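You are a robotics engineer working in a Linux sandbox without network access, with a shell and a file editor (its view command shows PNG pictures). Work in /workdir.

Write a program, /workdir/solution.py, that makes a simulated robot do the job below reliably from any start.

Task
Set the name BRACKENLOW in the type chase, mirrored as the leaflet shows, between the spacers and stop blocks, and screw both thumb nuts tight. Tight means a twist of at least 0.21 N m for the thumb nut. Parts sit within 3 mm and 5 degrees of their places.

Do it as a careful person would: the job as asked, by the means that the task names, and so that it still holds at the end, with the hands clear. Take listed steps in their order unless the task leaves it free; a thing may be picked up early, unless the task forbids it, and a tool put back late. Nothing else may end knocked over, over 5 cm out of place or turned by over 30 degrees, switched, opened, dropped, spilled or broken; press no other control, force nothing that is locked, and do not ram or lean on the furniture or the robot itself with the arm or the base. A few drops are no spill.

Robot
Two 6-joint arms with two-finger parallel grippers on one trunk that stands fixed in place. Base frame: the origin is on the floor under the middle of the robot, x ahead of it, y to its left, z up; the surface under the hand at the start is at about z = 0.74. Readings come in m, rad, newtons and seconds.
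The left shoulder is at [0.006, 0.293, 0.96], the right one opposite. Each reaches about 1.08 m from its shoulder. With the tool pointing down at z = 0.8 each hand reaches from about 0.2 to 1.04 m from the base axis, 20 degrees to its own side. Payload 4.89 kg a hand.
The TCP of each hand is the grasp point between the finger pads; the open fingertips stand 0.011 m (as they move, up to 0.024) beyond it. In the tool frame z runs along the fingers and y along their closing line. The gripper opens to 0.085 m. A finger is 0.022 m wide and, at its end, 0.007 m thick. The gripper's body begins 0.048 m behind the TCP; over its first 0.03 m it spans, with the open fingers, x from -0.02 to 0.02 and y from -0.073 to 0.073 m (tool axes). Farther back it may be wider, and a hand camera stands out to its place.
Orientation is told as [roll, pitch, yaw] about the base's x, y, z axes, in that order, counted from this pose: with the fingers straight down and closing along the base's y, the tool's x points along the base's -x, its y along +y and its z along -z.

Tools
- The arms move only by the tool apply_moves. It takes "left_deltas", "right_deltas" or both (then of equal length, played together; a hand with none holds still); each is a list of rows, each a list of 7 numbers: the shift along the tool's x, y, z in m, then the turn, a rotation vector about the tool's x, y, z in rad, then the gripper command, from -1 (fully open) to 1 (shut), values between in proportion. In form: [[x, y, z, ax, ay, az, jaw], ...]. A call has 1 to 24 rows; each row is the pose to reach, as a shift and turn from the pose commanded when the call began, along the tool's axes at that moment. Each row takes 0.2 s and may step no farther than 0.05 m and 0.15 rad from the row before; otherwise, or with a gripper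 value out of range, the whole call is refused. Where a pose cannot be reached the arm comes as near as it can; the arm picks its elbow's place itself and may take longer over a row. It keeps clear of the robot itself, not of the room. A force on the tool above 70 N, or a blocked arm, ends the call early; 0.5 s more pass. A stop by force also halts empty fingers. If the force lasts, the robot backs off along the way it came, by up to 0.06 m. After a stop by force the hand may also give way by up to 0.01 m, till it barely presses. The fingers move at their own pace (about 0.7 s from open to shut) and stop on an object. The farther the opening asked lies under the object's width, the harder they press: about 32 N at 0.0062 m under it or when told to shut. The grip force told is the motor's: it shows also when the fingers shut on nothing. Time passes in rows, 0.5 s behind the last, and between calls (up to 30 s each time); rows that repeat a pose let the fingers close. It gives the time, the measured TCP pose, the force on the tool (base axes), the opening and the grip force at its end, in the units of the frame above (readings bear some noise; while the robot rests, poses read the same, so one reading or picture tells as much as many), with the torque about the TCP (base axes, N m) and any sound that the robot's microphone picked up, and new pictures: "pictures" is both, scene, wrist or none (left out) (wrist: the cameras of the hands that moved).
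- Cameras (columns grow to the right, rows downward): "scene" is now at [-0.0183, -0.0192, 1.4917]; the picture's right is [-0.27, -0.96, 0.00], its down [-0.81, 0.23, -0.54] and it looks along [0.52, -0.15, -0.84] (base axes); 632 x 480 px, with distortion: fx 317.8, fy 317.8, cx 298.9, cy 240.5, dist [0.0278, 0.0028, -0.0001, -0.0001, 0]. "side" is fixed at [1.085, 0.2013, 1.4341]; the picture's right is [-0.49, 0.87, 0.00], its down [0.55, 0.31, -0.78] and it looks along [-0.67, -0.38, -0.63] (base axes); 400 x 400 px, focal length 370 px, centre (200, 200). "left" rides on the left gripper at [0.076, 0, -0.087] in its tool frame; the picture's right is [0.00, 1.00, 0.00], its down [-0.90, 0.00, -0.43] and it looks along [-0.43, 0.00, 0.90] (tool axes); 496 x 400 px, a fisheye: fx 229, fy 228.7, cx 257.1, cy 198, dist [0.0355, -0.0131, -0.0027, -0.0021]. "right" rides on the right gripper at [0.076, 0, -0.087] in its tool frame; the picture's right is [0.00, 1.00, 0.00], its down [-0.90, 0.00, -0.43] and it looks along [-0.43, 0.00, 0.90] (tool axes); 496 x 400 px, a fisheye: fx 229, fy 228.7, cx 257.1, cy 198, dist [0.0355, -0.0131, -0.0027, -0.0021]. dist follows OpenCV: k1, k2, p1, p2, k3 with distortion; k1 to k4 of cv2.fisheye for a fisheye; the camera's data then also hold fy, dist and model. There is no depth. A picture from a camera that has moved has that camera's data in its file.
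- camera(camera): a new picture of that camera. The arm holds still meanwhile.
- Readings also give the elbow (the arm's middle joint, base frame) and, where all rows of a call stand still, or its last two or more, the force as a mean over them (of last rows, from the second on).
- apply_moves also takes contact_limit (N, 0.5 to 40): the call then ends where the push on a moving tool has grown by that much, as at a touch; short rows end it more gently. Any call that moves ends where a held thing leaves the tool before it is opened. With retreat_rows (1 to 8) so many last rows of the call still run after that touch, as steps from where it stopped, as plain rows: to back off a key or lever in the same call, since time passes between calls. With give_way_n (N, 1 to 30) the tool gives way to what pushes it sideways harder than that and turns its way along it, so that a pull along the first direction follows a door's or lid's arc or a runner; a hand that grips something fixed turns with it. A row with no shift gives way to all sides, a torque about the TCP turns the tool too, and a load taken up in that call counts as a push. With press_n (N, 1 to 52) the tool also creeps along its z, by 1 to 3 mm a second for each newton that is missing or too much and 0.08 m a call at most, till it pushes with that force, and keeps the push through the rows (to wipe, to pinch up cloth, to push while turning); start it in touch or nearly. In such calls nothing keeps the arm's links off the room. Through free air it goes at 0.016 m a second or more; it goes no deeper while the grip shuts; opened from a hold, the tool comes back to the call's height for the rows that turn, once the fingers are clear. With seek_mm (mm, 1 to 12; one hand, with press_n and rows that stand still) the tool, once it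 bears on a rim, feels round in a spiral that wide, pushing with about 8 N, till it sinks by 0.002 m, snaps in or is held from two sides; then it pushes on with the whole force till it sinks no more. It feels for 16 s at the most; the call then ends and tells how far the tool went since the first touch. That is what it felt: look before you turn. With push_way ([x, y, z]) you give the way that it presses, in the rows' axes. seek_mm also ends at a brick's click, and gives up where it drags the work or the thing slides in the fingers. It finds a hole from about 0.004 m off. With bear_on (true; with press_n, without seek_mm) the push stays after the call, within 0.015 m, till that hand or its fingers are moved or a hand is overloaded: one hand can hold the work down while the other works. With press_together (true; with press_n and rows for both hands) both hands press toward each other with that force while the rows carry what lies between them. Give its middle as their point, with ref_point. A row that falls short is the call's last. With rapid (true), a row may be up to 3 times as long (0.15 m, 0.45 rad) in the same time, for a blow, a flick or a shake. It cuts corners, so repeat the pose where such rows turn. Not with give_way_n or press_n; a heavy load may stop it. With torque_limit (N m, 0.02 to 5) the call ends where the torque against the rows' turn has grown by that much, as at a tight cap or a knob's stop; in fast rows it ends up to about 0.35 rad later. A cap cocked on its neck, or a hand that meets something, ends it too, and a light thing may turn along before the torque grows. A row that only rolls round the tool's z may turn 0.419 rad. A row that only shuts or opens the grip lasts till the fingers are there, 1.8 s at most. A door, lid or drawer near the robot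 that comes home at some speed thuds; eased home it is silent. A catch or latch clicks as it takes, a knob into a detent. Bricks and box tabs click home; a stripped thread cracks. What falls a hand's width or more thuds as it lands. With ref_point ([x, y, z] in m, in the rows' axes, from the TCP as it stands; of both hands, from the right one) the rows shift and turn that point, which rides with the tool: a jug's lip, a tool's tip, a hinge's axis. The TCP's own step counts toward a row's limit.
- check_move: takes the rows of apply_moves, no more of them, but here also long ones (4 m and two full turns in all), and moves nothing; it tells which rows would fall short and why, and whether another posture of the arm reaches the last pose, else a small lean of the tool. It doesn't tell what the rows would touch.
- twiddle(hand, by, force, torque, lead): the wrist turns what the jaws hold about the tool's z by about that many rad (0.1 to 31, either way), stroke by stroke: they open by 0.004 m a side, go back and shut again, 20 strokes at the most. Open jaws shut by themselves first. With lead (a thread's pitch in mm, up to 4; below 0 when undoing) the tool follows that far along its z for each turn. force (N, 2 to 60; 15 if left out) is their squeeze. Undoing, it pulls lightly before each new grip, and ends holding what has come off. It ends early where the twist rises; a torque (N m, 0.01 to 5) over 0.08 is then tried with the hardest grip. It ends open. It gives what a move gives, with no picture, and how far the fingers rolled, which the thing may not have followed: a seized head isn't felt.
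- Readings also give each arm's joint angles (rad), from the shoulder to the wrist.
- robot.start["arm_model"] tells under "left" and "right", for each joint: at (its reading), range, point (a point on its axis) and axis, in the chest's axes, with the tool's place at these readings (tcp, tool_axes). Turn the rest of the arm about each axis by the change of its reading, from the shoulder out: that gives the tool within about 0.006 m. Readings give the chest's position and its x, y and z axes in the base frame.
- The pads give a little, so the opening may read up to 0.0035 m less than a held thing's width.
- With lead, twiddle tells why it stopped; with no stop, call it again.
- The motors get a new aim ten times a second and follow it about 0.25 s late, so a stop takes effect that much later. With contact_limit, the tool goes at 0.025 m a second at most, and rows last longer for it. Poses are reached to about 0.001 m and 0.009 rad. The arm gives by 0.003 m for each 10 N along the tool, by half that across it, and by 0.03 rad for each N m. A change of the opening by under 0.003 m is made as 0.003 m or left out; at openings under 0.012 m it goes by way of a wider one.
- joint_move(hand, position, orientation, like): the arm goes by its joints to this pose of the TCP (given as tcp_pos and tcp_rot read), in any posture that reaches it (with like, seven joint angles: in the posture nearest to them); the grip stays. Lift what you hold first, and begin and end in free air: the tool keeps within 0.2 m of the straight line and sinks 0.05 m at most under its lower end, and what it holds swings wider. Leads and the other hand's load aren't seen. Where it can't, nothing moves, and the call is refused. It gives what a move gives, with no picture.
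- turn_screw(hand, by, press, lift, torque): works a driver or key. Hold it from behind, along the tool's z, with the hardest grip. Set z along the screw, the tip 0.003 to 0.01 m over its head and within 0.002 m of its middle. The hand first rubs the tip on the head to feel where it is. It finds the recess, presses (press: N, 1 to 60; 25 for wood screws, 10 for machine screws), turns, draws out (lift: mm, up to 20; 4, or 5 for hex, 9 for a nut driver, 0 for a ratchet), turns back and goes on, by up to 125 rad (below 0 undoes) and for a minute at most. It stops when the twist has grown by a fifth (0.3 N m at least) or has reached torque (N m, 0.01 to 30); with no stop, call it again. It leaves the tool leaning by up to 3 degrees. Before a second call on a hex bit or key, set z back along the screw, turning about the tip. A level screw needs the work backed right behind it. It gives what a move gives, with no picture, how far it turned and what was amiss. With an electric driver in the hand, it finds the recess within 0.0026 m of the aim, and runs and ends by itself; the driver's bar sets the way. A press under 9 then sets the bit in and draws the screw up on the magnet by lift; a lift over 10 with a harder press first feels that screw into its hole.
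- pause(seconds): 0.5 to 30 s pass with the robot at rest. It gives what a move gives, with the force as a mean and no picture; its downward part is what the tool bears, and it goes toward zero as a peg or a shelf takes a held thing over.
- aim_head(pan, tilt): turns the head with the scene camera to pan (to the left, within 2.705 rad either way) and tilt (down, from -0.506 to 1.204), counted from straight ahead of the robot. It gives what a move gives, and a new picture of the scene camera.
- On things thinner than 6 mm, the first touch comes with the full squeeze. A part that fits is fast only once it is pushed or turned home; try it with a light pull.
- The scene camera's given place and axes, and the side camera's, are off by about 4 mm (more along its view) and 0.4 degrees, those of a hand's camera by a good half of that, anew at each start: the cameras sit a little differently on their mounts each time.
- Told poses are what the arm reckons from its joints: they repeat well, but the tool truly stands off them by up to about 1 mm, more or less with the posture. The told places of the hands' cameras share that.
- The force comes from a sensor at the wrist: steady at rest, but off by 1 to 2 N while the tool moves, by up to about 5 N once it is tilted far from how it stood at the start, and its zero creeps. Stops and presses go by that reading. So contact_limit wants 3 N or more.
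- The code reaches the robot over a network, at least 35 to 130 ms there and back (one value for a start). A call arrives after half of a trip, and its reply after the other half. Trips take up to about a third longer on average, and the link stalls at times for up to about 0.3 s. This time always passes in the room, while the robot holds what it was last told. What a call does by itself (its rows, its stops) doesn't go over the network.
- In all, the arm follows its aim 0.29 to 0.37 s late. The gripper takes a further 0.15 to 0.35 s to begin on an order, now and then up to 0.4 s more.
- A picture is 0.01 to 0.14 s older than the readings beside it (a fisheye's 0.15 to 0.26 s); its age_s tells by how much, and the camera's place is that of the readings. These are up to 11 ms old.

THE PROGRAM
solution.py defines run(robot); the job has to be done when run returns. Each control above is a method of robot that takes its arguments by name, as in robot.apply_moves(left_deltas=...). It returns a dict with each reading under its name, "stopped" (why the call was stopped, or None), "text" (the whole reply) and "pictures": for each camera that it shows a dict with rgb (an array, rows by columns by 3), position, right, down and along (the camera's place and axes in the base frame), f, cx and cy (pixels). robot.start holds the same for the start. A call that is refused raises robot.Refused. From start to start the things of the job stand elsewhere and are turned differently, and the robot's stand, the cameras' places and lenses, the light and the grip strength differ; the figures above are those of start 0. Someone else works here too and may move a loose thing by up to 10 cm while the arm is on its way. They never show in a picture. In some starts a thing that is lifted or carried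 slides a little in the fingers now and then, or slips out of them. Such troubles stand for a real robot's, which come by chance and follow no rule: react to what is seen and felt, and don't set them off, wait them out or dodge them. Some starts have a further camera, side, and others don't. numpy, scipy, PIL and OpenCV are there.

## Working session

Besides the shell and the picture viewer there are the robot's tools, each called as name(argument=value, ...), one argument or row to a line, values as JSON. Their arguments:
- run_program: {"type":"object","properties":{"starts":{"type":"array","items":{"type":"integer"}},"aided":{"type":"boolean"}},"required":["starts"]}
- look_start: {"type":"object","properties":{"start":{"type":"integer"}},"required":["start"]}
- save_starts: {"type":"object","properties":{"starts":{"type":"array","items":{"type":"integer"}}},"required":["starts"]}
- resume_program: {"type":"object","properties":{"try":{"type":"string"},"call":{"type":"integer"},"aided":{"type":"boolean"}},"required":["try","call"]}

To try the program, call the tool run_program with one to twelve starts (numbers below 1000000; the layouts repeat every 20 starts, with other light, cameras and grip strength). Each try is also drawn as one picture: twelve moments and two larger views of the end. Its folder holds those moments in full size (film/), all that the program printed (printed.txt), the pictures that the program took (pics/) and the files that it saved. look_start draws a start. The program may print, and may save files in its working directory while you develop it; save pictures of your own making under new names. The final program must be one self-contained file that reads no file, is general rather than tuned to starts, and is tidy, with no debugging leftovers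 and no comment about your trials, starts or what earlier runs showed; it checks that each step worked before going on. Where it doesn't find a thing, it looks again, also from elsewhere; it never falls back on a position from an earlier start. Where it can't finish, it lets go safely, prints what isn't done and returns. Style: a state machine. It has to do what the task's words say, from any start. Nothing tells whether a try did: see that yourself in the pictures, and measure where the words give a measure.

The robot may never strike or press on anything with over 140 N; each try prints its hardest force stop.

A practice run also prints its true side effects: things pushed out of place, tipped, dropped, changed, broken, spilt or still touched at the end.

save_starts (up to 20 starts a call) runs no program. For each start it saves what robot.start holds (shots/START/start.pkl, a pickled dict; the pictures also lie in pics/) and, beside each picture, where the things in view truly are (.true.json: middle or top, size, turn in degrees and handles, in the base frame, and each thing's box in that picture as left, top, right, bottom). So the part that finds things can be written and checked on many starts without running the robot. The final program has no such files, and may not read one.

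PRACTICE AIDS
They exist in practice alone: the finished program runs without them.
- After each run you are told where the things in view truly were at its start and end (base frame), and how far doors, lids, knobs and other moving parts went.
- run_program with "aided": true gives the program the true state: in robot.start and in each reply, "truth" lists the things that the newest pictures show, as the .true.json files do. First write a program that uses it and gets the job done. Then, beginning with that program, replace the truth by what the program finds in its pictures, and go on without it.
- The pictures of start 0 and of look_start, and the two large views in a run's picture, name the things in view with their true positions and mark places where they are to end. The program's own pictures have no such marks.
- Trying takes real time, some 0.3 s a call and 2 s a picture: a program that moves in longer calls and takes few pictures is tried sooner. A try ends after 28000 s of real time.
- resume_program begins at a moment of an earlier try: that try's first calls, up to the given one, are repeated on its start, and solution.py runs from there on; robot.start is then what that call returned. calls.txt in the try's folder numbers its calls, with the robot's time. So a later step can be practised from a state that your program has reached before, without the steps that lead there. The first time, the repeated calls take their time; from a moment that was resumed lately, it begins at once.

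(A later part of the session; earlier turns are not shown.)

run_program(
  starts=[1,3,6,8,13,17],
  aided=true,
)

```text
start 1: the program ran to its end; ended at 74 s after 32 calls; force stops 0; side effects: none; picture: runs/009_start1/film.png
truly, at the start (base frame, m): type chase middle [0.439, -0.241, 0.765], turned -178.0 degrees; brass letter w middle [0.439, -0.045, 0.755], turned -163.0 degrees; brass letter o middle [0.576, -0.093, 0.755], turned -3.0 degrees; brass letter l middle [0.578, -0.027, 0.755], turned 180.0 degrees; brass letter n middle [0.349, -0.1, 0.755], turned 46.0 degrees; brass letter e middle [0.297, -0.065, 0.755], turned 152.0 degrees; brass letter k middle [0.649, -0.104, 0.755], turned 178.0 degrees; brass letter c middle [0.619, -0.057, 0.755], turned -58.0 degrees; brass letter a middle [0.341, -0.055, 0.755], turned -178.0 degrees; brass letter r middle [0.507, -0.045, 0.755], turned 178.0 degrees; brass letter b middle [0.513, -0.108, 0.755], turned -174.0 degrees; silver spacer middle [0.473, -0.1, 0.753], turned -159.0 degrees; black stop block middle [0.635, -0.183, 0.755], turned -168.0 degrees; silver spacer middle [0.413, -0.123, 0.753], turned 166.0 degrees; black stop block middle [0.3, -0.253, 0.755], turned -152.0 degrees; thumb nut middle [0.637, -0.238, 0.75], turned -165.0 degrees
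truly, at the end (base frame, m): type chase middle [0.439, -0.241, 0.765], turned -178.0 degrees; brass letter w middle [0.439, -0.045, 0.755], turned -163.0 degrees; brass letter o middle [0.576, -0.093, 0.755], turned -3.0 degrees; brass letter l middle [0.578, -0.027, 0.755], turned 180.0 degrees; brass letter n middle [0.349, -0.1, 0.755], turned 46.0 degrees; brass letter e middle [0.297, -0.065, 0.755], turned 152.0 degrees; brass letter k middle [0.649, -0.104, 0.755], turned 178.0 degrees; brass letter c middle [0.619, -0.057, 0.755], turned -58.0 degrees; brass letter a middle [0.341, -0.055, 0.755], turned -178.0 degrees; brass letter r middle [0.507, -0.045, 0.755], turned 178.0 degrees; brass letter b middle [0.513, -0.108, 0.755], turned -174.0 degrees; silver spacer middle [0.473, -0.1, 0.753], turned -159.0 degrees; black stop block middle [0.635, -0.183, 0.755], turned -168.0 degrees; silver spacer middle [0.413, -0.123, 0.753], turned 166.0 degrees; black stop block middle [0.3, -0.253, 0.755], turned -152.0 degrees; thumb nut middle [0.637, -0.238, 0.75], turned -165.0 degrees
[[0.214, 0.008], [0.214, -0.332], [0.678, -0.332], [0.678, 0.008]]
0 [0.24, np.float64(-0.29199995756149294), 0.77] left hand would fall short: row 10, 11, 12, 13, 14 (row 10: the arm would meet the other arm; short by 0.001 m and 0.052 rad; another posture of the a
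-0.8 [0.24, np.float64(-0.29199995756149294), 0.77] every row is in reach
-1.57 [0.24, np.float64(-0.29199995756149294), 0.77] every row is in reach
-2.4 [0.24, np.float64(-0.29199995756149294), 0.77] every row is in reach
-3.1 [0.24, np.float64(-0.29199995756149294), 0.77] every row is in reach
1.0 [0.24, np.float64(-0.29199995756149294), 0.77] left hand would fall short: row 11, 12, 13, 14, 15, 16, 17, 18, 19, 20, 21 (row 11: the arm would meet the other arm; short by 0.002 m and 0.157 rad; 
cpu 0.4

start 3: the program ran to its end; ended at 76 s after 32 calls; force stops 0; side effects: none; picture: runs/009_start3/film.png
truly, at the start (base frame, m): type chase middle [0.441, -0.338, 0.765], turned 179.0 degrees; brass letter w middle [0.361, -0.206, 0.755], turned -144.0 degrees; brass letter o middle [0.578, -0.19, 0.755], turned -155.0 degrees; brass letter l middle [0.577, -0.143, 0.755], turned -176.0 degrees; brass letter n middle [0.362, -0.131, 0.755], turned 171.0 degrees; brass letter e middle [0.315, -0.19, 0.755], turned -177.0 degrees; brass letter k middle [0.635, -0.266, 0.755], turned -154.0 degrees; brass letter c middle [0.62, -0.145, 0.755], turned -178.0 degrees; brass letter a middle [0.264, -0.187, 0.755], turned 170.0 degrees; brass letter r middle [0.526, -0.131, 0.755], turned -38.0 degrees; brass letter b middle [0.535, -0.224, 0.755], turned -176.0 degrees; silver spacer middle [0.494, -0.196, 0.753], turned 98.0 degrees; black stop block middle [0.512, -0.345, 0.755], turned -150.0 degrees; silver spacer middle [0.45, -0.205, 0.753], turned -166.0 degrees; black stop block middle [0.393, -0.33, 0.755], turned 150.0 degrees; thumb nut middle [0.652, -0.34, 0.75], turned 131.0 degrees
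truly, at the end (base frame, m): type chase middle [0.441, -0.338, 0.765], turned 179.0 degrees; brass letter w middle [0.361, -0.206, 0.755], turned -144.0 degrees; brass letter o middle [0.578, -0.19, 0.755], turned -155.0 degrees; brass letter l middle [0.577, -0.143, 0.755], turned -176.0 degrees; brass letter n middle [0.362, -0.131, 0.755], turned 171.0 degrees; brass letter e middle [0.315, -0.19, 0.755], turned -177.0 degrees; brass letter k middle [0.635, -0.266, 0.755], turned -154.0 degrees; brass letter c middle [0.62, -0.145, 0.755], turned -178.0 degrees; brass letter a middle [0.264, -0.187, 0.755], turned 170.0 degrees; brass letter r middle [0.526, -0.131, 0.755], turned -38.0 degrees; brass letter b middle [0.535, -0.224, 0.755], turned -176.0 degrees; silver spacer middle [0.494, -0.196, 0.753], turned 98.0 degrees; black stop block middle [0.512, -0.345, 0.755], turned -150.0 degrees; silver spacer middle [0.45, -0.205, 0.753], turned -166.0 degrees; black stop block middle [0.393, -0.33, 0.755], turned 150.0 degrees; thumb nut middle [0.652, -0.34, 0.75], turned 131.0 degrees
[[0.222, -0.088], [0.222, -0.424], [0.682, -0.424], [0.682, -0.088]]
0 [0.24, np.float64(-0.38400002479553225), 0.77] every row is in reach
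-0.8 [0.24, np.float64(-0.38400002479553225), 0.77] every row is in reach
-1.57 [0.24, np.float64(-0.38400002479553225), 0.77] every row is in reach
-2.4 [0.24, np.float64(-0.38400002479553225), 0.77] every row is in reach
-3.1 [0.24, np.float64(-0.38400002479553225), 0.77] every row is in reach
1.0 [0.24, np.float64(-0.38400002479553225), 0.77] every row is in reach
cpu 0.4

start 6: the program ran to its end; ended at 76 s after 32 calls; force stops 0; side effects: none; picture: runs/009_start6/film.png
truly, at the start (base frame, m): type chase middle [0.445, -0.285, 0.765], turned 180.0 degrees; brass letter w middle [0.365, -0.158, 0.755], turned -173.0 degrees; brass letter o middle [0.638, -0.272, 0.755], turned 168.0 degrees; brass letter l middle [0.571, -0.103, 0.755], turned 174.0 degrees; brass letter n middle [0.356, -0.102, 0.755], turned -69.0 degrees; brass letter e middle [0.259, -0.161, 0.755], turned 179.0 degrees; brass letter k middle [0.645, -0.21, 0.755], turned -167.0 degrees; brass letter c middle [0.637, -0.127, 0.755], turned -172.0 degrees; brass letter a middle [0.286, -0.073, 0.755], turned 167.0 degrees; brass letter r middle [0.598, -0.146, 0.755], turned -167.0 degrees; brass letter b middle [0.512, -0.124, 0.755], turned 147.0 degrees; silver spacer middle [0.463, -0.144, 0.753], turned -178.0 degrees; black stop block middle [0.529, -0.342, 0.755], turned -148.0 degrees; silver spacer middle [0.417, -0.111, 0.753], turned 179.0 degrees; black stop block middle [0.333, -0.325, 0.755], turned 161.0 degrees; thumb nut middle [0.635, -0.327, 0.75], turned -178.0 degrees
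truly, at the end (base frame, m): type chase middle [0.445, -0.285, 0.765], turned 180.0 degrees; brass letter w middle [0.365, -0.158, 0.755], turned -173.0 degrees; brass letter o middle [0.638, -0.272, 0.755], turned 168.0 degrees; brass letter l middle [0.571, -0.103, 0.755], turned 174.0 degrees; brass letter n middle [0.356, -0.102, 0.755], turned -69.0 degrees; brass letter e middle [0.259, -0.161, 0.755], turned 179.0 degrees; brass letter k middle [0.645, -0.21, 0.755], turned -167.0 degrees; brass letter c middle [0.637, -0.127, 0.755], turned -172.0 degrees; brass letter a middle [0.286, -0.073, 0.755], turned 167.0 degrees; brass letter r middle [0.598, -0.146, 0.755], turned -167.0 degrees; brass letter b middle [0.512, -0.124, 0.755], turned 147.0 degrees; silver spacer middle [0.463, -0.144, 0.753], turned -178.0 degrees; black stop block middle [0.529, -0.342, 0.755], turned -148.0 degrees; silver spacer middle [0.417, -0.111, 0.753], turned 179.0 degrees; black stop block middle [0.333, -0.325, 0.755], turned 161.0 degrees; thumb nut middle [0.635, -0.327, 0.75], turned -178.0 degrees
[[0.226, -0.38], [0.69, -0.38], [0.69, -0.048], [0.226, -0.048]]
0 [0.24, np.float64(-0.33999999523162844), 0.77] left hand would fall short: row 11, 12, 13 (row 11: the arm would meet the other arm; short by 0.001 m and 0.052 rad; another posture of the arm reach
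-0.8 [0.24, np.float64(-0.33999999523162844), 0.77] every row is in reach
-1.57 [0.24, np.float64(-0.33999999523162844), 0.77] every row is in reach
-2.4 [0.24, np.float64(-0.33999999523162844), 0.77] every row is in reach
-3.1 [0.24, np.float64(-0.33999999523162844), 0.77] every row is in reach
1.0 [0.24, np.float64(-0.33999999523162844), 0.77] every row is in reach
cpu 0.4

start 8: the program ran to its end; ended at 76 s after 32 calls; force stops 0; side effects: none; picture: runs/009_start8/film.png
truly, at the start (base frame, m): type chase middle [0.445, -0.348, 0.765], turned -180.0 degrees; brass letter w middle [0.444, -0.163, 0.755], turned 160.0 degrees; brass letter o middle [0.575, -0.228, 0.755], turned 165.0 degrees; brass letter l middle [0.557, -0.145, 0.755], turned -169.0 degrees; brass letter n middle [0.353, -0.142, 0.755], turned 152.0 degrees; brass letter e middle [0.291, -0.18, 0.755], turned 160.0 degrees; brass letter k middle [0.643, -0.204, 0.755], turned -153.0 degrees; brass letter c middle [0.631, -0.133, 0.755], turned 170.0 degrees; brass letter a middle [0.255, -0.266, 0.755], turned 93.0 degrees; brass letter r middle [0.502, -0.136, 0.755], turned 172.0 degrees; brass letter b middle [0.51, -0.195, 0.755], turned 161.0 degrees; silver spacer middle [0.379, -0.197, 0.753], turned 169.0 degrees; black stop block middle [0.573, -0.343, 0.755], turned -165.0 degrees; silver spacer middle [0.336, -0.228, 0.753], turned -164.0 degrees; black stop block middle [0.337, -0.371, 0.755], turned -147.0 degrees; thumb nut middle [0.634, -0.323, 0.75], turned 172.0 degrees
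truly, at the end (base frame, m): type chase middle [0.445, -0.348, 0.765], turned -180.0 degrees; brass letter w middle [0.444, -0.163, 0.755], turned 160.0 degrees; brass letter o middle [0.575, -0.228, 0.755], turned 165.0 degrees; brass letter l middle [0.557, -0.145, 0.755], turned -169.0 degrees; brass letter n middle [0.353, -0.142, 0.755], turned 152.0 degrees; brass letter e middle [0.291, -0.18, 0.755], turned 160.0 degrees; brass letter k middle [0.643, -0.204, 0.755], turned -153.0 degrees; brass letter c middle [0.631, -0.133, 0.755], turned 170.0 degrees; brass letter a middle [0.255, -0.266, 0.755], turned 93.0 degrees; brass letter r middle [0.502, -0.136, 0.755], turned 172.0 degrees; brass letter b middle [0.51, -0.195, 0.755], turned 161.0 degrees; silver spacer middle [0.379, -0.197, 0.753], turned 169.0 degrees; black stop block middle [0.573, -0.343, 0.755], turned -165.0 degrees; silver spacer middle [0.336, -0.228, 0.753], turned -164.0 degrees; black stop block middle [0.337, -0.371, 0.755], turned -147.0 degrees; thumb nut middle [0.634, -0.323, 0.75], turned 172.0 degrees
[[0.21, -0.096], [0.21, -0.424], [0.658, -0.424], [0.658, -0.096]]
0 [0.24, np.float64(-0.38399999499320986), 0.77] every row is in reach
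-0.8 [0.24, np.float64(-0.38399999499320986), 0.77] every row is in reach
-1.57 [0.24, np.float64(-0.38399999499320986), 0.77] every row is in reach
-2.4 [0.24, np.float64(-0.38399999499320986), 0.77] every row is in reach
-3.1 [0.24, np.float64(-0.38399999499320986), 0.77] every row is in reach
1.0 [0.24, np.float64(-0.38399999499320986), 0.77] every row is in reach
cpu 0.4

start 13: the program ran to its end; ended at 76 s after 32 calls; force stops 0; side effects: none; picture: runs/009_start13/film.png
truly, at the start (base frame, m): type chase middle [0.453, -0.249, 0.765], turned 180.0 degrees; brass letter w middle [0.379, -0.108, 0.755], turned -174.0 degrees; brass letter o middle [0.571, -0.115, 0.755], turned 137.0 degrees; brass letter l middle [0.627, -0.086, 0.755], turned 148.0 degrees; brass letter n middle [0.433, -0.041, 0.755], turned -157.0 degrees; brass letter e middle [0.305, -0.094, 0.755], turned -160.0 degrees; brass letter k middle [0.643, -0.159, 0.755], turned -45.0 degrees; brass letter c middle [0.631, -0.027, 0.755], turned 168.0 degrees; brass letter a middle [0.364, -0.042, 0.755], turned 176.0 degrees; brass letter r middle [0.49, -0.061, 0.755], turned -175.0 degrees; brass letter b middle [0.504, -0.104, 0.755], turned 169.0 degrees; silver spacer middle [0.453, -0.101, 0.753], turned -175.0 degrees; black stop block middle [0.562, -0.263, 0.755], turned 176.0 degrees; silver spacer middle [0.419, -0.098, 0.753], turned 173.0 degrees; black stop block middle [0.408, -0.254, 0.755], turned 152.0 degrees; thumb nut middle [0.646, -0.265, 0.75], turned 177.0 degrees
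truly, at the end (base frame, m): type chase middle [0.453, -0.249, 0.765], turned 180.0 degrees; brass letter w middle [0.379, -0.108, 0.755], turned -174.0 degrees; brass letter o middle [0.571, -0.115, 0.755], turned 137.0 degrees; brass letter l middle [0.627, -0.086, 0.755], turned 148.0 degrees; brass letter n middle [0.433, -0.041, 0.755], turned -157.0 degrees; brass letter e middle [0.305, -0.094, 0.755], turned -160.0 degrees; brass letter k middle [0.643, -0.159, 0.755], turned -45.0 degrees; brass letter c middle [0.631, -0.027, 0.755], turned 168.0 degrees; brass letter a middle [0.364, -0.042, 0.755], turned 176.0 degrees; brass letter r middle [0.49, -0.061, 0.755], turned -175.0 degrees; brass letter b middle [0.504, -0.104, 0.755], turned 169.0 degrees; silver spacer middle [0.453, -0.101, 0.753], turned -175.0 degrees; black stop block middle [0.562, -0.263, 0.755], turned 176.0 degrees; silver spacer middle [0.419, -0.098, 0.753], turned 173.0 degrees; black stop block middle [0.408, -0.254, 0.755], turned 152.0 degrees; thumb nut middle [0.646, -0.265, 0.75], turned 177.0 degrees
[[0.226, -0.328], [0.674, -0.328], [0.674, 0.0], [0.226, 0.0]]
0 [0.24, np.float64(-0.288000009059906), 0.77] left hand would fall short: row 11, 12, 13, 14 (row 11: the arm would meet the other arm; short by 0.003 m and 0.157 rad; another posture of the arm r
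-0.8 [0.24, np.float64(-0.288000009059906), 0.77] every row is in reach
-1.57 [0.24, np.float64(-0.288000009059906), 0.77] every row is in reach
-2.4 [0.24, np.float64(-0.288000009059906), 0.77] every row is in reach
-3.1 [0.24, np.float64(-0.288000009059906), 0.77] every row is in reach
1.0 [0.24, np.float64(-0.288000009059906), 0.77] left hand would fall short: row 11, 12, 13, 14, 15, 16, 17, 18, 19, 20, 21 (row 11: the arm would meet the other arm; short by 0.002 m and 0.14 rad; a
cpu 0.4

start 17: the program ran to its end; ended at 73 s after 32 calls; force stops 0; side effects: none; picture: runs/009_start17/film.png
truly, at the start (base frame, m): type chase middle [0.448, -0.246, 0.765], turned -180.0 degrees; brass letter w middle [0.364, -0.116, 0.755], turned 180.0 degrees; brass letter o middle [0.579, -0.075, 0.755], turned 177.0 degrees; brass letter l middle [0.612, -0.021, 0.755], turned 109.0 degrees; brass letter n middle [0.359, -0.063, 0.755], turned -162.0 degrees; brass letter e middle [0.247, -0.126, 0.755], turned -162.0 degrees; brass letter k middle [0.585, -0.123, 0.755], turned 177.0 degrees; brass letter c middle [0.636, -0.065, 0.755], turned -170.0 degrees; brass letter a middle [0.406, -0.03, 0.755], turned -173.0 degrees; brass letter r middle [0.485, -0.055, 0.755], turned 171.0 degrees; brass letter b middle [0.504, -0.132, 0.755], turned -173.0 degrees; silver spacer middle [0.463, -0.121, 0.753], turned 172.0 degrees; black stop block middle [0.641, -0.223, 0.755], turned -164.0 degrees; silver spacer middle [0.426, -0.104, 0.753], turned -167.0 degrees; black stop block middle [0.268, -0.224, 0.755], turned 136.0 degrees; thumb nut middle [0.642, -0.276, 0.75], turned -161.0 degrees
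truly, at the end (base frame, m): type chase middle [0.448, -0.246, 0.765], turned -180.0 degrees; brass letter w middle [0.364, -0.116, 0.755], turned 180.0 degrees; brass letter o middle [0.579, -0.075, 0.755], turned 177.0 degrees; brass letter l middle [0.612, -0.021, 0.755], turned 109.0 degrees; brass letter n middle [0.359, -0.063, 0.755], turned -162.0 degrees; brass letter e middle [0.247, -0.126, 0.755], turned -162.0 degrees; brass letter k middle [0.585, -0.123, 0.755], turned 177.0 degrees; brass letter c middle [0.636, -0.065, 0.755], turned -170.0 degrees; brass letter a middle [0.406, -0.03, 0.755], turned -173.0 degrees; brass letter r middle [0.485, -0.055, 0.755], turned 171.0 degrees; brass letter b middle [0.504, -0.132, 0.755], turned -173.0 degrees; silver spacer middle [0.463, -0.121, 0.753], turned 172.0 degrees; black stop block middle [0.641, -0.223, 0.755], turned -164.0 degrees; silver spacer middle [0.426, -0.104, 0.753], turned -167.0 degrees; black stop block middle [0.268, -0.224, 0.755], turned 136.0 degrees; thumb nut middle [0.642, -0.276, 0.75], turned -161.0 degrees
[[0.222, -0.0], [0.222, -0.332], [0.682, -0.332], [0.682, -0.0]]
0 [0.24, np.float64(-0.29199995756149294), 0.77] left hand would fall short: row 10, 11, 12, 13, 14 (row 10: the arm would meet the other arm; short by 0.001 m and 0.052 rad; another posture of the a
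-0.8 [0.24, np.float64(-0.29199995756149294), 0.77] every row is in reach
-1.57 [0.24, np.float64(-0.29199995756149294), 0.77] every row is in reach
-2.4 [0.24, np.float64(-0.29199995756149294), 0.77] every row is in reach
-3.1 [0.24, np.float64(-0.29199995756149294), 0.77] every row is in reach
1.0 [0.24, np.float64(-0.29199995756149294), 0.77] left hand would fall short: row 11, 12, 13, 14, 15, 16, 17, 18, 19, 20, 21 (row 11: the arm would meet the other arm; short by 0.002 m and 0.157 rad; 
cpu 0.4
```

```bash
cd /workdir; ls; ls src dev runs; cat src/p0_head.py | cut -c1-220
```

```text
dev
pics
runs
shots
solution.py
src
start0
truth.py
v
dev:
ba0.py
base.py
cam.py
e1.py
e2.py
e3.py
e4.py
e5.py
e6.py
e7.py
g1.py
glyphs.txt
h.py
poly.py
tm.pkl
tm.py
vw.py

runs:
002_start3
003_start0
004_start0
005_start0
006_start0
007_start0
008_start0
009_start1
009_start13
009_start17
009_start3
009_start6
009_start8

src:
dev_log.py
p0_head.py
p1_geom.py
p2_view.py
p4_hand.py
"""Set the name BRACKENLOW in the type chase and screw both thumb nuts tight.

The hand cameras find the parts by fitting models of them to the pictures.  A state
machine then fetches one part at a time in the leaflet's order, feels it into its
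place and checks the result before it goes on.

Lengths are in metres, angles in radians, and poses are 4 x 4 matrices.
"""
import itertools
from dataclasses import dataclass

import cv2
import numpy as np
from scipy.optimize import least_squares
from scipy.spatial.transform import Rotation

MM = 0.001
NAME = "BRACKENLOW"

# Parts: length along the line, depth across it, and height.
DEPTH = 25 * MM
TYPE_HEIGHT = 23.3 * MM
SHOULDER_HEIGHT = 21.8 * MM
LETTER_WIDTHS = dict(zip(NAME, (19.4, 20.3, 21.6, 18.4, 20.9, 17.3, 23.1, 16.2, 24.0, 28.0)))
SIZES = {letter: np.array([width * MM, DEPTH, TYPE_HEIGHT])
         for letter, width in LETTER_WIDTHS.items()}
SIZES["spacer"] = np.array([12.0, 25.0, 19.7]) * MM
SIZES["block"] = np.array([32.0, 25.0, 24.0]) * MM
SIZES["nut"] = np.array([28.0, 28.0, 15.0]) * MM
HOLE_RADII = {"block": 4.5 * MM, "nut": 4.0 * MM}

# The chase's frame lies on the mat under its middle.  Its x runs from the B to the W,
# and the handle is on its -y side.
CHASE_LENGTH, CHASE_WIDTH = 315 * MM, 56 * MM
RIM, FLOOR = 18 * MM, 8 * MM
STUD_X, STUD_TOP = 133 * MM, 45 * MM
HANDLE_Y, HANDLE_LENGTH, HANDLE_WIDTH = -81 * MM, 106 * MM, 22 * MM

# Outlines of the mirrored glyphs in tenths of a millimetre; holes follow a slash.
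GLYPHS = {
    "B": "-20,103 -46,96 -63,83 -70,67 -72,38 -50,6 -77,-17 -82,-42 -77,-70 -63,-88 -44,-99 "
         "-19,-104 77,-103 82,-100 81,95 77,104 / -19,-13 37,-13 41,-19 41,-70 -25,-69 -40,-54 "
         "-41,-33 -33,-21 / 37,70 41,62 41,22 -2,21 -22,24 -31,37 -29,60 -15,70",
    "R": "-34,103 -56,92 -72,77 -81,57 -79,21 -68,0 -48,-14 -42,-21 -85,-96 -87,-104 -44,-104 "
         "-5,-33 2,-25 41,-26 43,-89 44,-104 78,-105 85,-99 84,102 75,104 / -14,69 40,67 42,46 "
         "41,10 9,10 -27,13 -40,31 -38,54 -25,66",
    "A": "-22,103 -93,-99 -90,-102 -53,-104 -36,-56 -32,-51 25,-52 37,-52 57,-104 93,-104 "
         "93,-89 68,-23 66,-11 43,53 29,99 18,105 / 2,66 28,-16 -23,-16 -24,-13",
    "C": "-20,104 -53,89 -70,66 -76,51 -61,40 -47,38 -25,66 -4,70 18,64 33,44 40,21 41,-18 "
         "29,-52 11,-66 -10,-70 -31,-60 -47,-33 -70,-40 -78,-51 -65,-76 -45,-94 -22,-103 "
         "3,-104 39,-94 63,-67 74,-32 77,12 72,43 61,71 43,90 18,102",
    "K": "-80,105 -76,91 -15,25 -8,12 -91,-99 -81,-105 -43,-102 14,-22 26,-13 46,-29 46,-103 "
         "75,-105 87,-102 88,-73 89,102 64,104 47,102 46,32 42,18 -38,104",
    "E": "-60,103 -65,95 -64,75 -59,70 29,68 34,65 33,24 29,18 -53,18 -57,12 -57,-8 -52,-16 "
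         "29,-16 32,-22 33,-64 28,-68 10,-69 -66,-69 -71,-75 -70,-102 -53,-104 69,-104 71,-86 "
         "71,100 64,103",
    "N": "40,102 -50,-43 -55,-38 -55,97 -63,104 -100,102 -100,-69 -98,-106 -61,-62 42,39 56,50 "
         "57,-99 61,-103 100,-104 100,-29 98,99 95,104",
    "L": "35,105 27,100 27,-64 21,-68 -59,-70 -65,-74 -65,-104 59,-104 65,-99 65,71 64,102",
    "O": "-13,105 -44,97 -64,87 -83,69 -99,38 -106,-12 -91,-56 -71,-81 -46,-96 -24,-103 "
         "11,-105 55,-94 87,-67 101,-33 104,-9 102,26 94,55 70,84 34,101 / -8,69 15,68 35,59 "
         "49,44 58,27 59,-11 52,-38 36,-58 18,-68 -9,-70 -28,-64 -47,-47 -57,-22 -57,18 -48,45 "
         "-30,62",
    "W": "95,105 86,101 57,-45 53,-41 22,100 15,104 -22,103 -53,-47 -60,-26 -85,99 -90,103 "
         "-118,103 -125,99 -86,-71 -77,-105 -35,-105 -29,-101 0,45 8,21 33,-104 65,-105 "
         "82,-101 125,94 124,103",
}
```

```bash
cd /workdir; cat src/p1_geom.py src/p2_view.py src/p4_hand.py src/dev_log.py dev/e7.py; cat truth.py dev/vw.py
```

```text
# ---------------------------------------------------------------- geometry

def pose(position=(0, 0, 0), yaw=0.0):
    matrix = np.eye(4)
    matrix[:3, :3] = Rotation.from_rotvec([0, 0, yaw]).as_matrix()
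    matrix[:3, 3] = position
    return matrix


def nudged(base, steps):
    """The pose shifted and turned in its own axes by each (x, y, z, rx, ry, rz)."""
    steps = np.asarray(steps, float)
    moves = np.zeros(steps.shape[:-1] + (4, 4))
    moves[..., :3, :3] = Rotation.from_rotvec(steps[..., 3:]).as_matrix()
    moves[..., :3, 3] = steps[..., :3]
    moves[..., 3, 3] = 1
    return base @ moves


def transform(poses, points):
    """Points given in the frame of each pose, in that pose's parent frame."""
    return np.asarray(points) @ np.swapaxes(poses[..., :3, :3], -1, -2) + (
        poses[:3, 3] if poses.ndim == 2 else poses[:, None, :3, 3])


def relative(frame, other):
    return np.linalg.inv(frame) @ other


def yaw_of(matrix):
    return float(np.arctan2(matrix[1, 0], matrix[0, 0]))


def wrap(angle, period=2 * np.pi):
    return (angle + period / 2) % period - period / 2


def distance(a, b):
    """Level distance between two points."""
    return float(np.hypot(a[0] - b[0], a[1] - b[1]))


def best_pose(score, start, spans, steps, rounds=4):
    """Maximises score(poses) on a grid round the start, then on ever finer ones."""
    steps = np.array(steps, float)
    counts = [int(round(span / step)) if step else 0 for span, step in zip(spans, steps)]
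    best, value = start, -1.0
    for _ in range(2 * rounds + 1):
        grid = np.array(list(itertools.product(*[range(-n, n + 1) for n in counts]))) * steps
        poses = nudged(best, grid)
        values = np.concatenate([score(poses[i:i + 600]) for i in range(0, len(poses), 600)])
        best, value = poses[values.argmax()], float(values.max())
        counts = [1 if step else 0 for step in steps]
        steps *= 0.65
    return best, value


# ---------------------------------------------------------------- pictures

def greenness(rgb):
    """How far green stands out over red and blue, whatever the brightness."""
    return (rgb[..., 1] - np.maximum(rgb[..., 0], rgb[..., 2])) / (rgb[..., 1] + 12)


def plane_grid(frame, half_x, half_y, cell):
    """Points of a frame's xy plane, with rows along y and columns along x."""
    xs = np.arange(-round(half_x / cell), round(half_x / cell) + 1) * cell
    ys = np.arange(-round(half_y / cell), round(half_y / cell) + 1) * cell
    x, y = np.meshgrid(xs, ys)
    return transform(frame, np.dstack([x, y, np.zeros_like(x)]))


def sample(image, pixels):
    pixels = pixels.astype(np.float32)
    return cv2.remap(image, pixels[..., 0], pixels[..., 1], cv2.INTER_LINEAR)


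def find_mat(picture, height):
    """Corners of the green mat as the head camera sees it, or None."""
    points = plane_grid(pose([0.55, 0, height]), 0.45, 0.8, 4 * MM)
    axes = np.array([picture["right"], picture["down"], picture["along"]])
    rays = (points - picture["position"]) @ axes.T
    flat = rays[..., :2] / np.maximum(rays[..., 2:], 0.05)
    k1, k2 = picture.get("dist", (0, 0))[:2]
    square = (flat ** 2).sum(-1, keepdims=True)
    pixels = flat * (1 + k1 * square + k2 * square ** 2) * picture["f"]
    rgb = sample(picture["rgb"].astype(np.float32), pixels + [picture["cx"], picture["cy"]])
    green = (greenness(cv2.blur(rgb, (3, 3))) > 0.09).astype(np.uint8)
    green = cv2.morphologyEx(green, cv2.MORPH_OPEN, np.ones((3, 3)))
    green = cv2.morphologyEx(green, cv2.MORPH_CLOSE, np.ones((7, 7)))
    count, labels, stats, _ = cv2.connectedComponentsWithStats(green)
    if count < 2 or stats[1:, cv2.CC_STAT_AREA].max() < 3000:
        return None
    mat = labels == 1 + stats[1:, cv2.CC_STAT_AREA].argmax()
    return cv2.boxPoints(cv2.minAreaRect(points[mat][:, :2].astype(np.float32))).astype(float)


class View:
    """A hand camera's fisheye picture with the tool pose that it was taken from."""

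    def __init__(self, picture, hand):
        self.hand, self.tool, self.opening = hand, hand.tool.copy(), hand.opening
        self.focal = np.array([picture["f"], picture["fy"]])
        self.centre = np.array([picture["cx"], picture["cy"]])
        self.lens = picture["dist"]
        self.rgb = cv2.GaussianBlur(picture["rgb"].astype(np.float32), (0, 0), 0.6)
        red, green, blue = cv2.split(self.rgb)
        self.gold = red - 0.7 * blue
        log = np.log(self.rgb + 20)
        tint = cv2.GaussianBlur(log[..., [0, 2]] - log[..., [1]], (0, 0), 0.7)
        self.colour = np.dstack([log.mean(-1), 1.6 * tint]).astype(np.float32)

    @property
    def camera(self):
        return self.tool @ self.hand.mount

    def project(self, points, camera=None):
        camera = self.camera if camera is None else camera
        rays = (points - camera[:3, 3]) @ camera[:3, :3]
        radius = np.hypot(rays[..., 0], rays[..., 1]) + 1e-12
        angle = np.arctan2(radius, rays[..., 2])
        square = np.minimum(angle, 1.3) ** 2
        bent = angle * (1 + square * np.polyval(self.lens[::-1], square))
        return rays[..., :2] * (bent / radius)[..., None] * self.focal + self.centre

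    def shows(self, pixels):
        """Which pixels lie in the picture and clear of the gripper."""
        across, down = np.moveaxis(pixels - self.centre, -1, 0)
        inside = (pixels[..., 1] > 2) & (np.hypot(across, down) < 1.03 * self.focal[0])
        between = (np.abs(across) < self.focal[0] * self.opening / 0.25 + 2) & (down < 120)
        return inside & ((down < 18) | between)

    def flat(self, image, points):
        """The image at a grid of points, and which of them can be seen."""
        pixels = self.project(points)
        return sample(image, pixels), self.shows(pixels)


# ---------------------------------------------------------------- arms

FULL_OPENING = 85 * MM
FINGER_WIDTH, FINGER_THICKNESS = 22 * MM, 8 * MM
FINGERTIP = 24 * MM
WRIST_OFFSET, WRIST_RANGE = 0.134, 2.98
NEAREST, FARTHEST = 0.282, 0.89
POINTING_DOWN = np.diag([-1.0, 1.0, -1.0, 1.0])
CAMERA_MOUNT = np.array([[0, -0.9031, -0.4295, 0.0755], [1, 0, 0, 0],
                         [0, -0.4295, 0.9031, -0.0872], [0, 0, 0, 1]])


class Trouble(Exception):
    """A step did not go as planned."""


def tool_pose(position, yaw, lean=0.0):
    """The tool pointing down, turned by yaw and leant about its closing line."""
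    return nudged(pose(position, yaw) @ POINTING_DOWN, [0, 0, 0, 0, lean, 0])


class Hand:
    """One arm with its gripper and camera."""

    def __init__(self, robot, side):
        self.robot, self.side = robot, side
        self.inward = 1 if side == "right" else -1
        chest = np.array(robot.start["chest position"])
        self.shoulder = chest + robot.start["arm_model"][side]["point"][0]
        self.mount = CAMERA_MOUNT
        self.calibrated = False
        self.jaw = -1.0
        self.read(robot.start)
        self.adopt_measured_pose()

    def read(self, reply):
        self.position = np.array(reply[self.side + "_tcp_pos"])
        self.tool = pose(self.position)
        self.tool[:3, :3] = Rotation.from_euler("xyz", reply[self.side + "_tcp_rot"]).as_matrix()
        self.tool = self.tool @ POINTING_DOWN
        self.force = np.array(reply[self.side + "_ft_force"])
        self.torque = np.array(reply[self.side + "_wrist_torque"])
        self.opening = reply[self.side + "_grip_width"]
        self.joints = reply[self.side + "_joint angles"]
        return reply

    def adopt_measured_pose(self):
        """Takes the measured pose as the commanded one, as the robot does after feeling."""
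        self.aim = self.tool.copy()
        rough = self.inward * (self.joints[0] - self.joints[-1])
        self.yaw = rough + wrap(yaw_of(self.tool[:3, [1]]) - np.pi / 2 - rough)
        self.lean = float(np.arctan2(self.tool[2, 0], -self.tool[2, 2]))

    def reaches(self, point):
        return NEAREST < distance(point, self.shoulder) < FARTHEST

    def heading(self, point):
        """The tool's yaw over a point with the wrist in the middle of its range."""
        radius = max(distance(point, self.shoulder), WRIST_OFFSET)
        bearing = np.arctan2(point[1] - self.shoulder[1], point[0] - self.shoulder[0])
        return float(bearing - self.inward * np.arcsin(WRIST_OFFSET / radius))

    def wrist_yaw(self, point, yaw):
        """The yaw plus the whole turns with which the wrist gets there, or None."""
        turn = wrap(yaw - self.heading(point))
        return self.heading(point) + turn if abs(turn) < WRIST_RANGE else None

    def rows(self, poses):
        steps = relative(self.aim, np.array(poses))
        turns = Rotation.from_matrix(steps[:, :3, :3]).as_rotvec()
        return [[*map(float, step[:3, 3]), *map(float, turn), self.jaw]
                for step, turn in zip(steps, turns)]

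    def path(self, position, yaw, lean, step):
        start = np.array([*self.aim[:3, 3], self.yaw, self.lean])
        change = np.array([*position, yaw, lean]) - start
        count = np.ceil(max(np.linalg.norm(change[:3]) / step, np.hypot(*change[3:]) / 0.13, 1))
        return [start + change * (k + 1) / count for k in range(int(count))]

    def play(self, poses, **options):
        return self.read(self.robot.apply_moves(**{self.side + "_deltas": self.rows(poses)},
                                                **options))

    def move(self, position=None, yaw=None, lean=None, step=0.035, rest=0, **options):
        """Goes along a straight line; a stop leaves the aim where the tool got."""
        position = self.aim[:3, 3] if position is None else position
        path = self.path(position, self.yaw if yaw is None else yaw,
                         self.lean if lean is None else lean, step)
        while path:
            leg, path = path[:20], path[20:]
            poses = [tool_pose(row[:3], *row[3:]) for row in leg]
            if path:
                reply = self.play(poses, **{**options, "pictures": "none"})
            else:
                reply = self.play(poses + poses[-1:] * rest, **options)
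            if reply["stopped"] or np.linalg.norm(self.position - leg[-1][:3]) > 4 * MM:
                self.adopt_measured_pose()
                return {**reply, "stopped": reply["stopped"] or "the arm fell short"}
            self.aim, (self.yaw, self.lean) = poses[-1], leg[-1][3:]
            if np.linalg.norm(self.force) < 3:
                self.aim[:3, 3] += 0.25 * (self.position - self.aim[:3, 3])
        return reply

    def go(self, *where, **options):
        """A move through free air, which nothing should stop."""
        reply = self.move(*where, **options)
        if reply["stopped"]:
            raise Trouble(f"the {self.side} hand's move ended early: {reply['stopped']}")
        return reply

    def rise(self, height):
        if self.aim[2, 3] < height - MM:
            self.go([*self.aim[:2, 3], height])

    def look(self, *where, **options):
        reply = self.go(*where, rest=3, pictures="wrist", **options)
        return View(reply["pictures"][self.side], self)

    def grip(self, opening):
        """Moves the fingers to an opening; zero shuts them with full force."""
        self.jaw = float(np.clip(1 - 2 * opening / FULL_OPENING, -1, 1))
        self.play([self.aim])

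    def press(self, force, rows=3, **options):
        reply = self.play([self.aim] * rows, press_n=force, **options)
        self.adopt_measured_pose()
        return reply


import pickle as _pickle, time as _time
class _Rec:
    def __init__(s, robot):
        s._r = robot; s.start = robot.start; s.Refused = robot.Refused; s.log = [dict(name='start', kw={}, reply=robot.start)]
    def __getattr__(s, name):
        fn = getattr(s._r, name)
        def call(**kw):
            r = fn(**kw); s.log.append(dict(name=name, kw=kw, reply=r)); return r
        return call
_run = run
def run(robot):
    rec = _Rec(robot); t = _time.process_time()
    try: _run(rec)
    finally:
        print('cpu', round(_time.process_time() - t, 1))
        _pickle.dump(rec.log, open('log.pkl', 'wb'))
def run(robot):
    R=Hand(robot,'right'); L=Hand(robot,'left')
    mat=find_mat(robot.start['pictures']['scene'],0.743); print(mat.round(3).tolist())
    L.rise(1.1); L.go([0.5,0.33,1.1],0,0)
    lo,hi=mat.min(0),mat.max(0); zc=0.743+0.19
    def cam(H,xy,yaw):
        p=np.array([xy[0]+0.0755*np.cos(yaw),xy[1]+0.0755*np.sin(yaw),zc-0.087]); H.look(p,yaw,0)
    R.go([0.45,(lo[1]+hi[1])/2,max(R.position[2],1.0)],0,0)
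    xs=np.linspace(lo[0]+0.06,hi[0]-0.07,4)
    for y,xx in ((lo[1]+0.1,xs[::-1]),(hi[1]-0.09,xs)):
        for x in xx: cam(R,(x,y),0)
    c=np.array([0.53,hi[1]-0.08])
    for yaw in (-1.57,1.57,3.0): cam(R,c,yaw)
    R.go([0.5,-0.2,0.95],0); R.go([0.55,-0.33,1.2],0)
    L.go([0.45,0,1.0])
    for yaw in (0,1.5,-1.57,-3.1): cam(L,c,yaw)
    cam(L,(0.26,lo[1]+0.13),-1.57)
    for yaw in (0,-0.8,-1.57,-2.4,-3.1,1.0):
      for p in ([0.24,lo[1]+0.04,0.77],):
        r=robot.check_move(left_deltas=L.rows([tool_pose(q[:3],*q[3:]) for q in L.path([p[0],p[1],0.83],yaw,0,0.1)]+[tool_pose(p,yaw)])); print(yaw,p,r['text'][:150])
    L.go([0.45,0,1.0],0)
import json,glob
def truth(i):
    T={}
    for f in sorted(glob.glob(f'shots/{i}/pics/*.true.json')):
        for t in json.load(open(f))['things']:
            T[(t['name'],tuple(t['centre']))]=t
    return sorted(T.values(),key=lambda t:t['name'])
if __name__=='__main__':
    for i in range(20):
        print(i,' | '.join(f"{t['name'].replace('brass letter ','').replace('silver ','').replace('black ','')} {t['centre'][0]:.3f} {t['centre'][1]:.3f} {t['centre'][2]:.3f} {t['yaw']:.0f}"+(f" TILT{t['tilt']}" if t['tilt'] else '') for t in truth(i)))
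    print({(t['name'],tuple(t['size']),tuple(t['foot_top_z'])) for i in range(20) for t in truth(i)})
import numpy as np, cv2, pickle, sys
def grid(ims,cols,fx=1,path='/workdir/v/g.png'):
    ims=[cv2.resize(i,None,fx=fx,fy=fx,interpolation=cv2.INTER_CUBIC) if fx!=1 else i for i in ims]
    h=max(i.shape[0] for i in ims); w=max(i.shape[1] for i in ims)
    rows=(len(ims)+cols-1)//cols
    G=np.zeros((rows*h,cols*w,3),np.uint8)
    for k,i in enumerate(ims):
        if i.ndim==2: i=np.dstack([i]*3)
        G[k//cols*h:k//cols*h+i.shape[0],k%cols*w:k%cols*w+i.shape[1]]=i
    cv2.imwrite(path,G[...,::-1])
```

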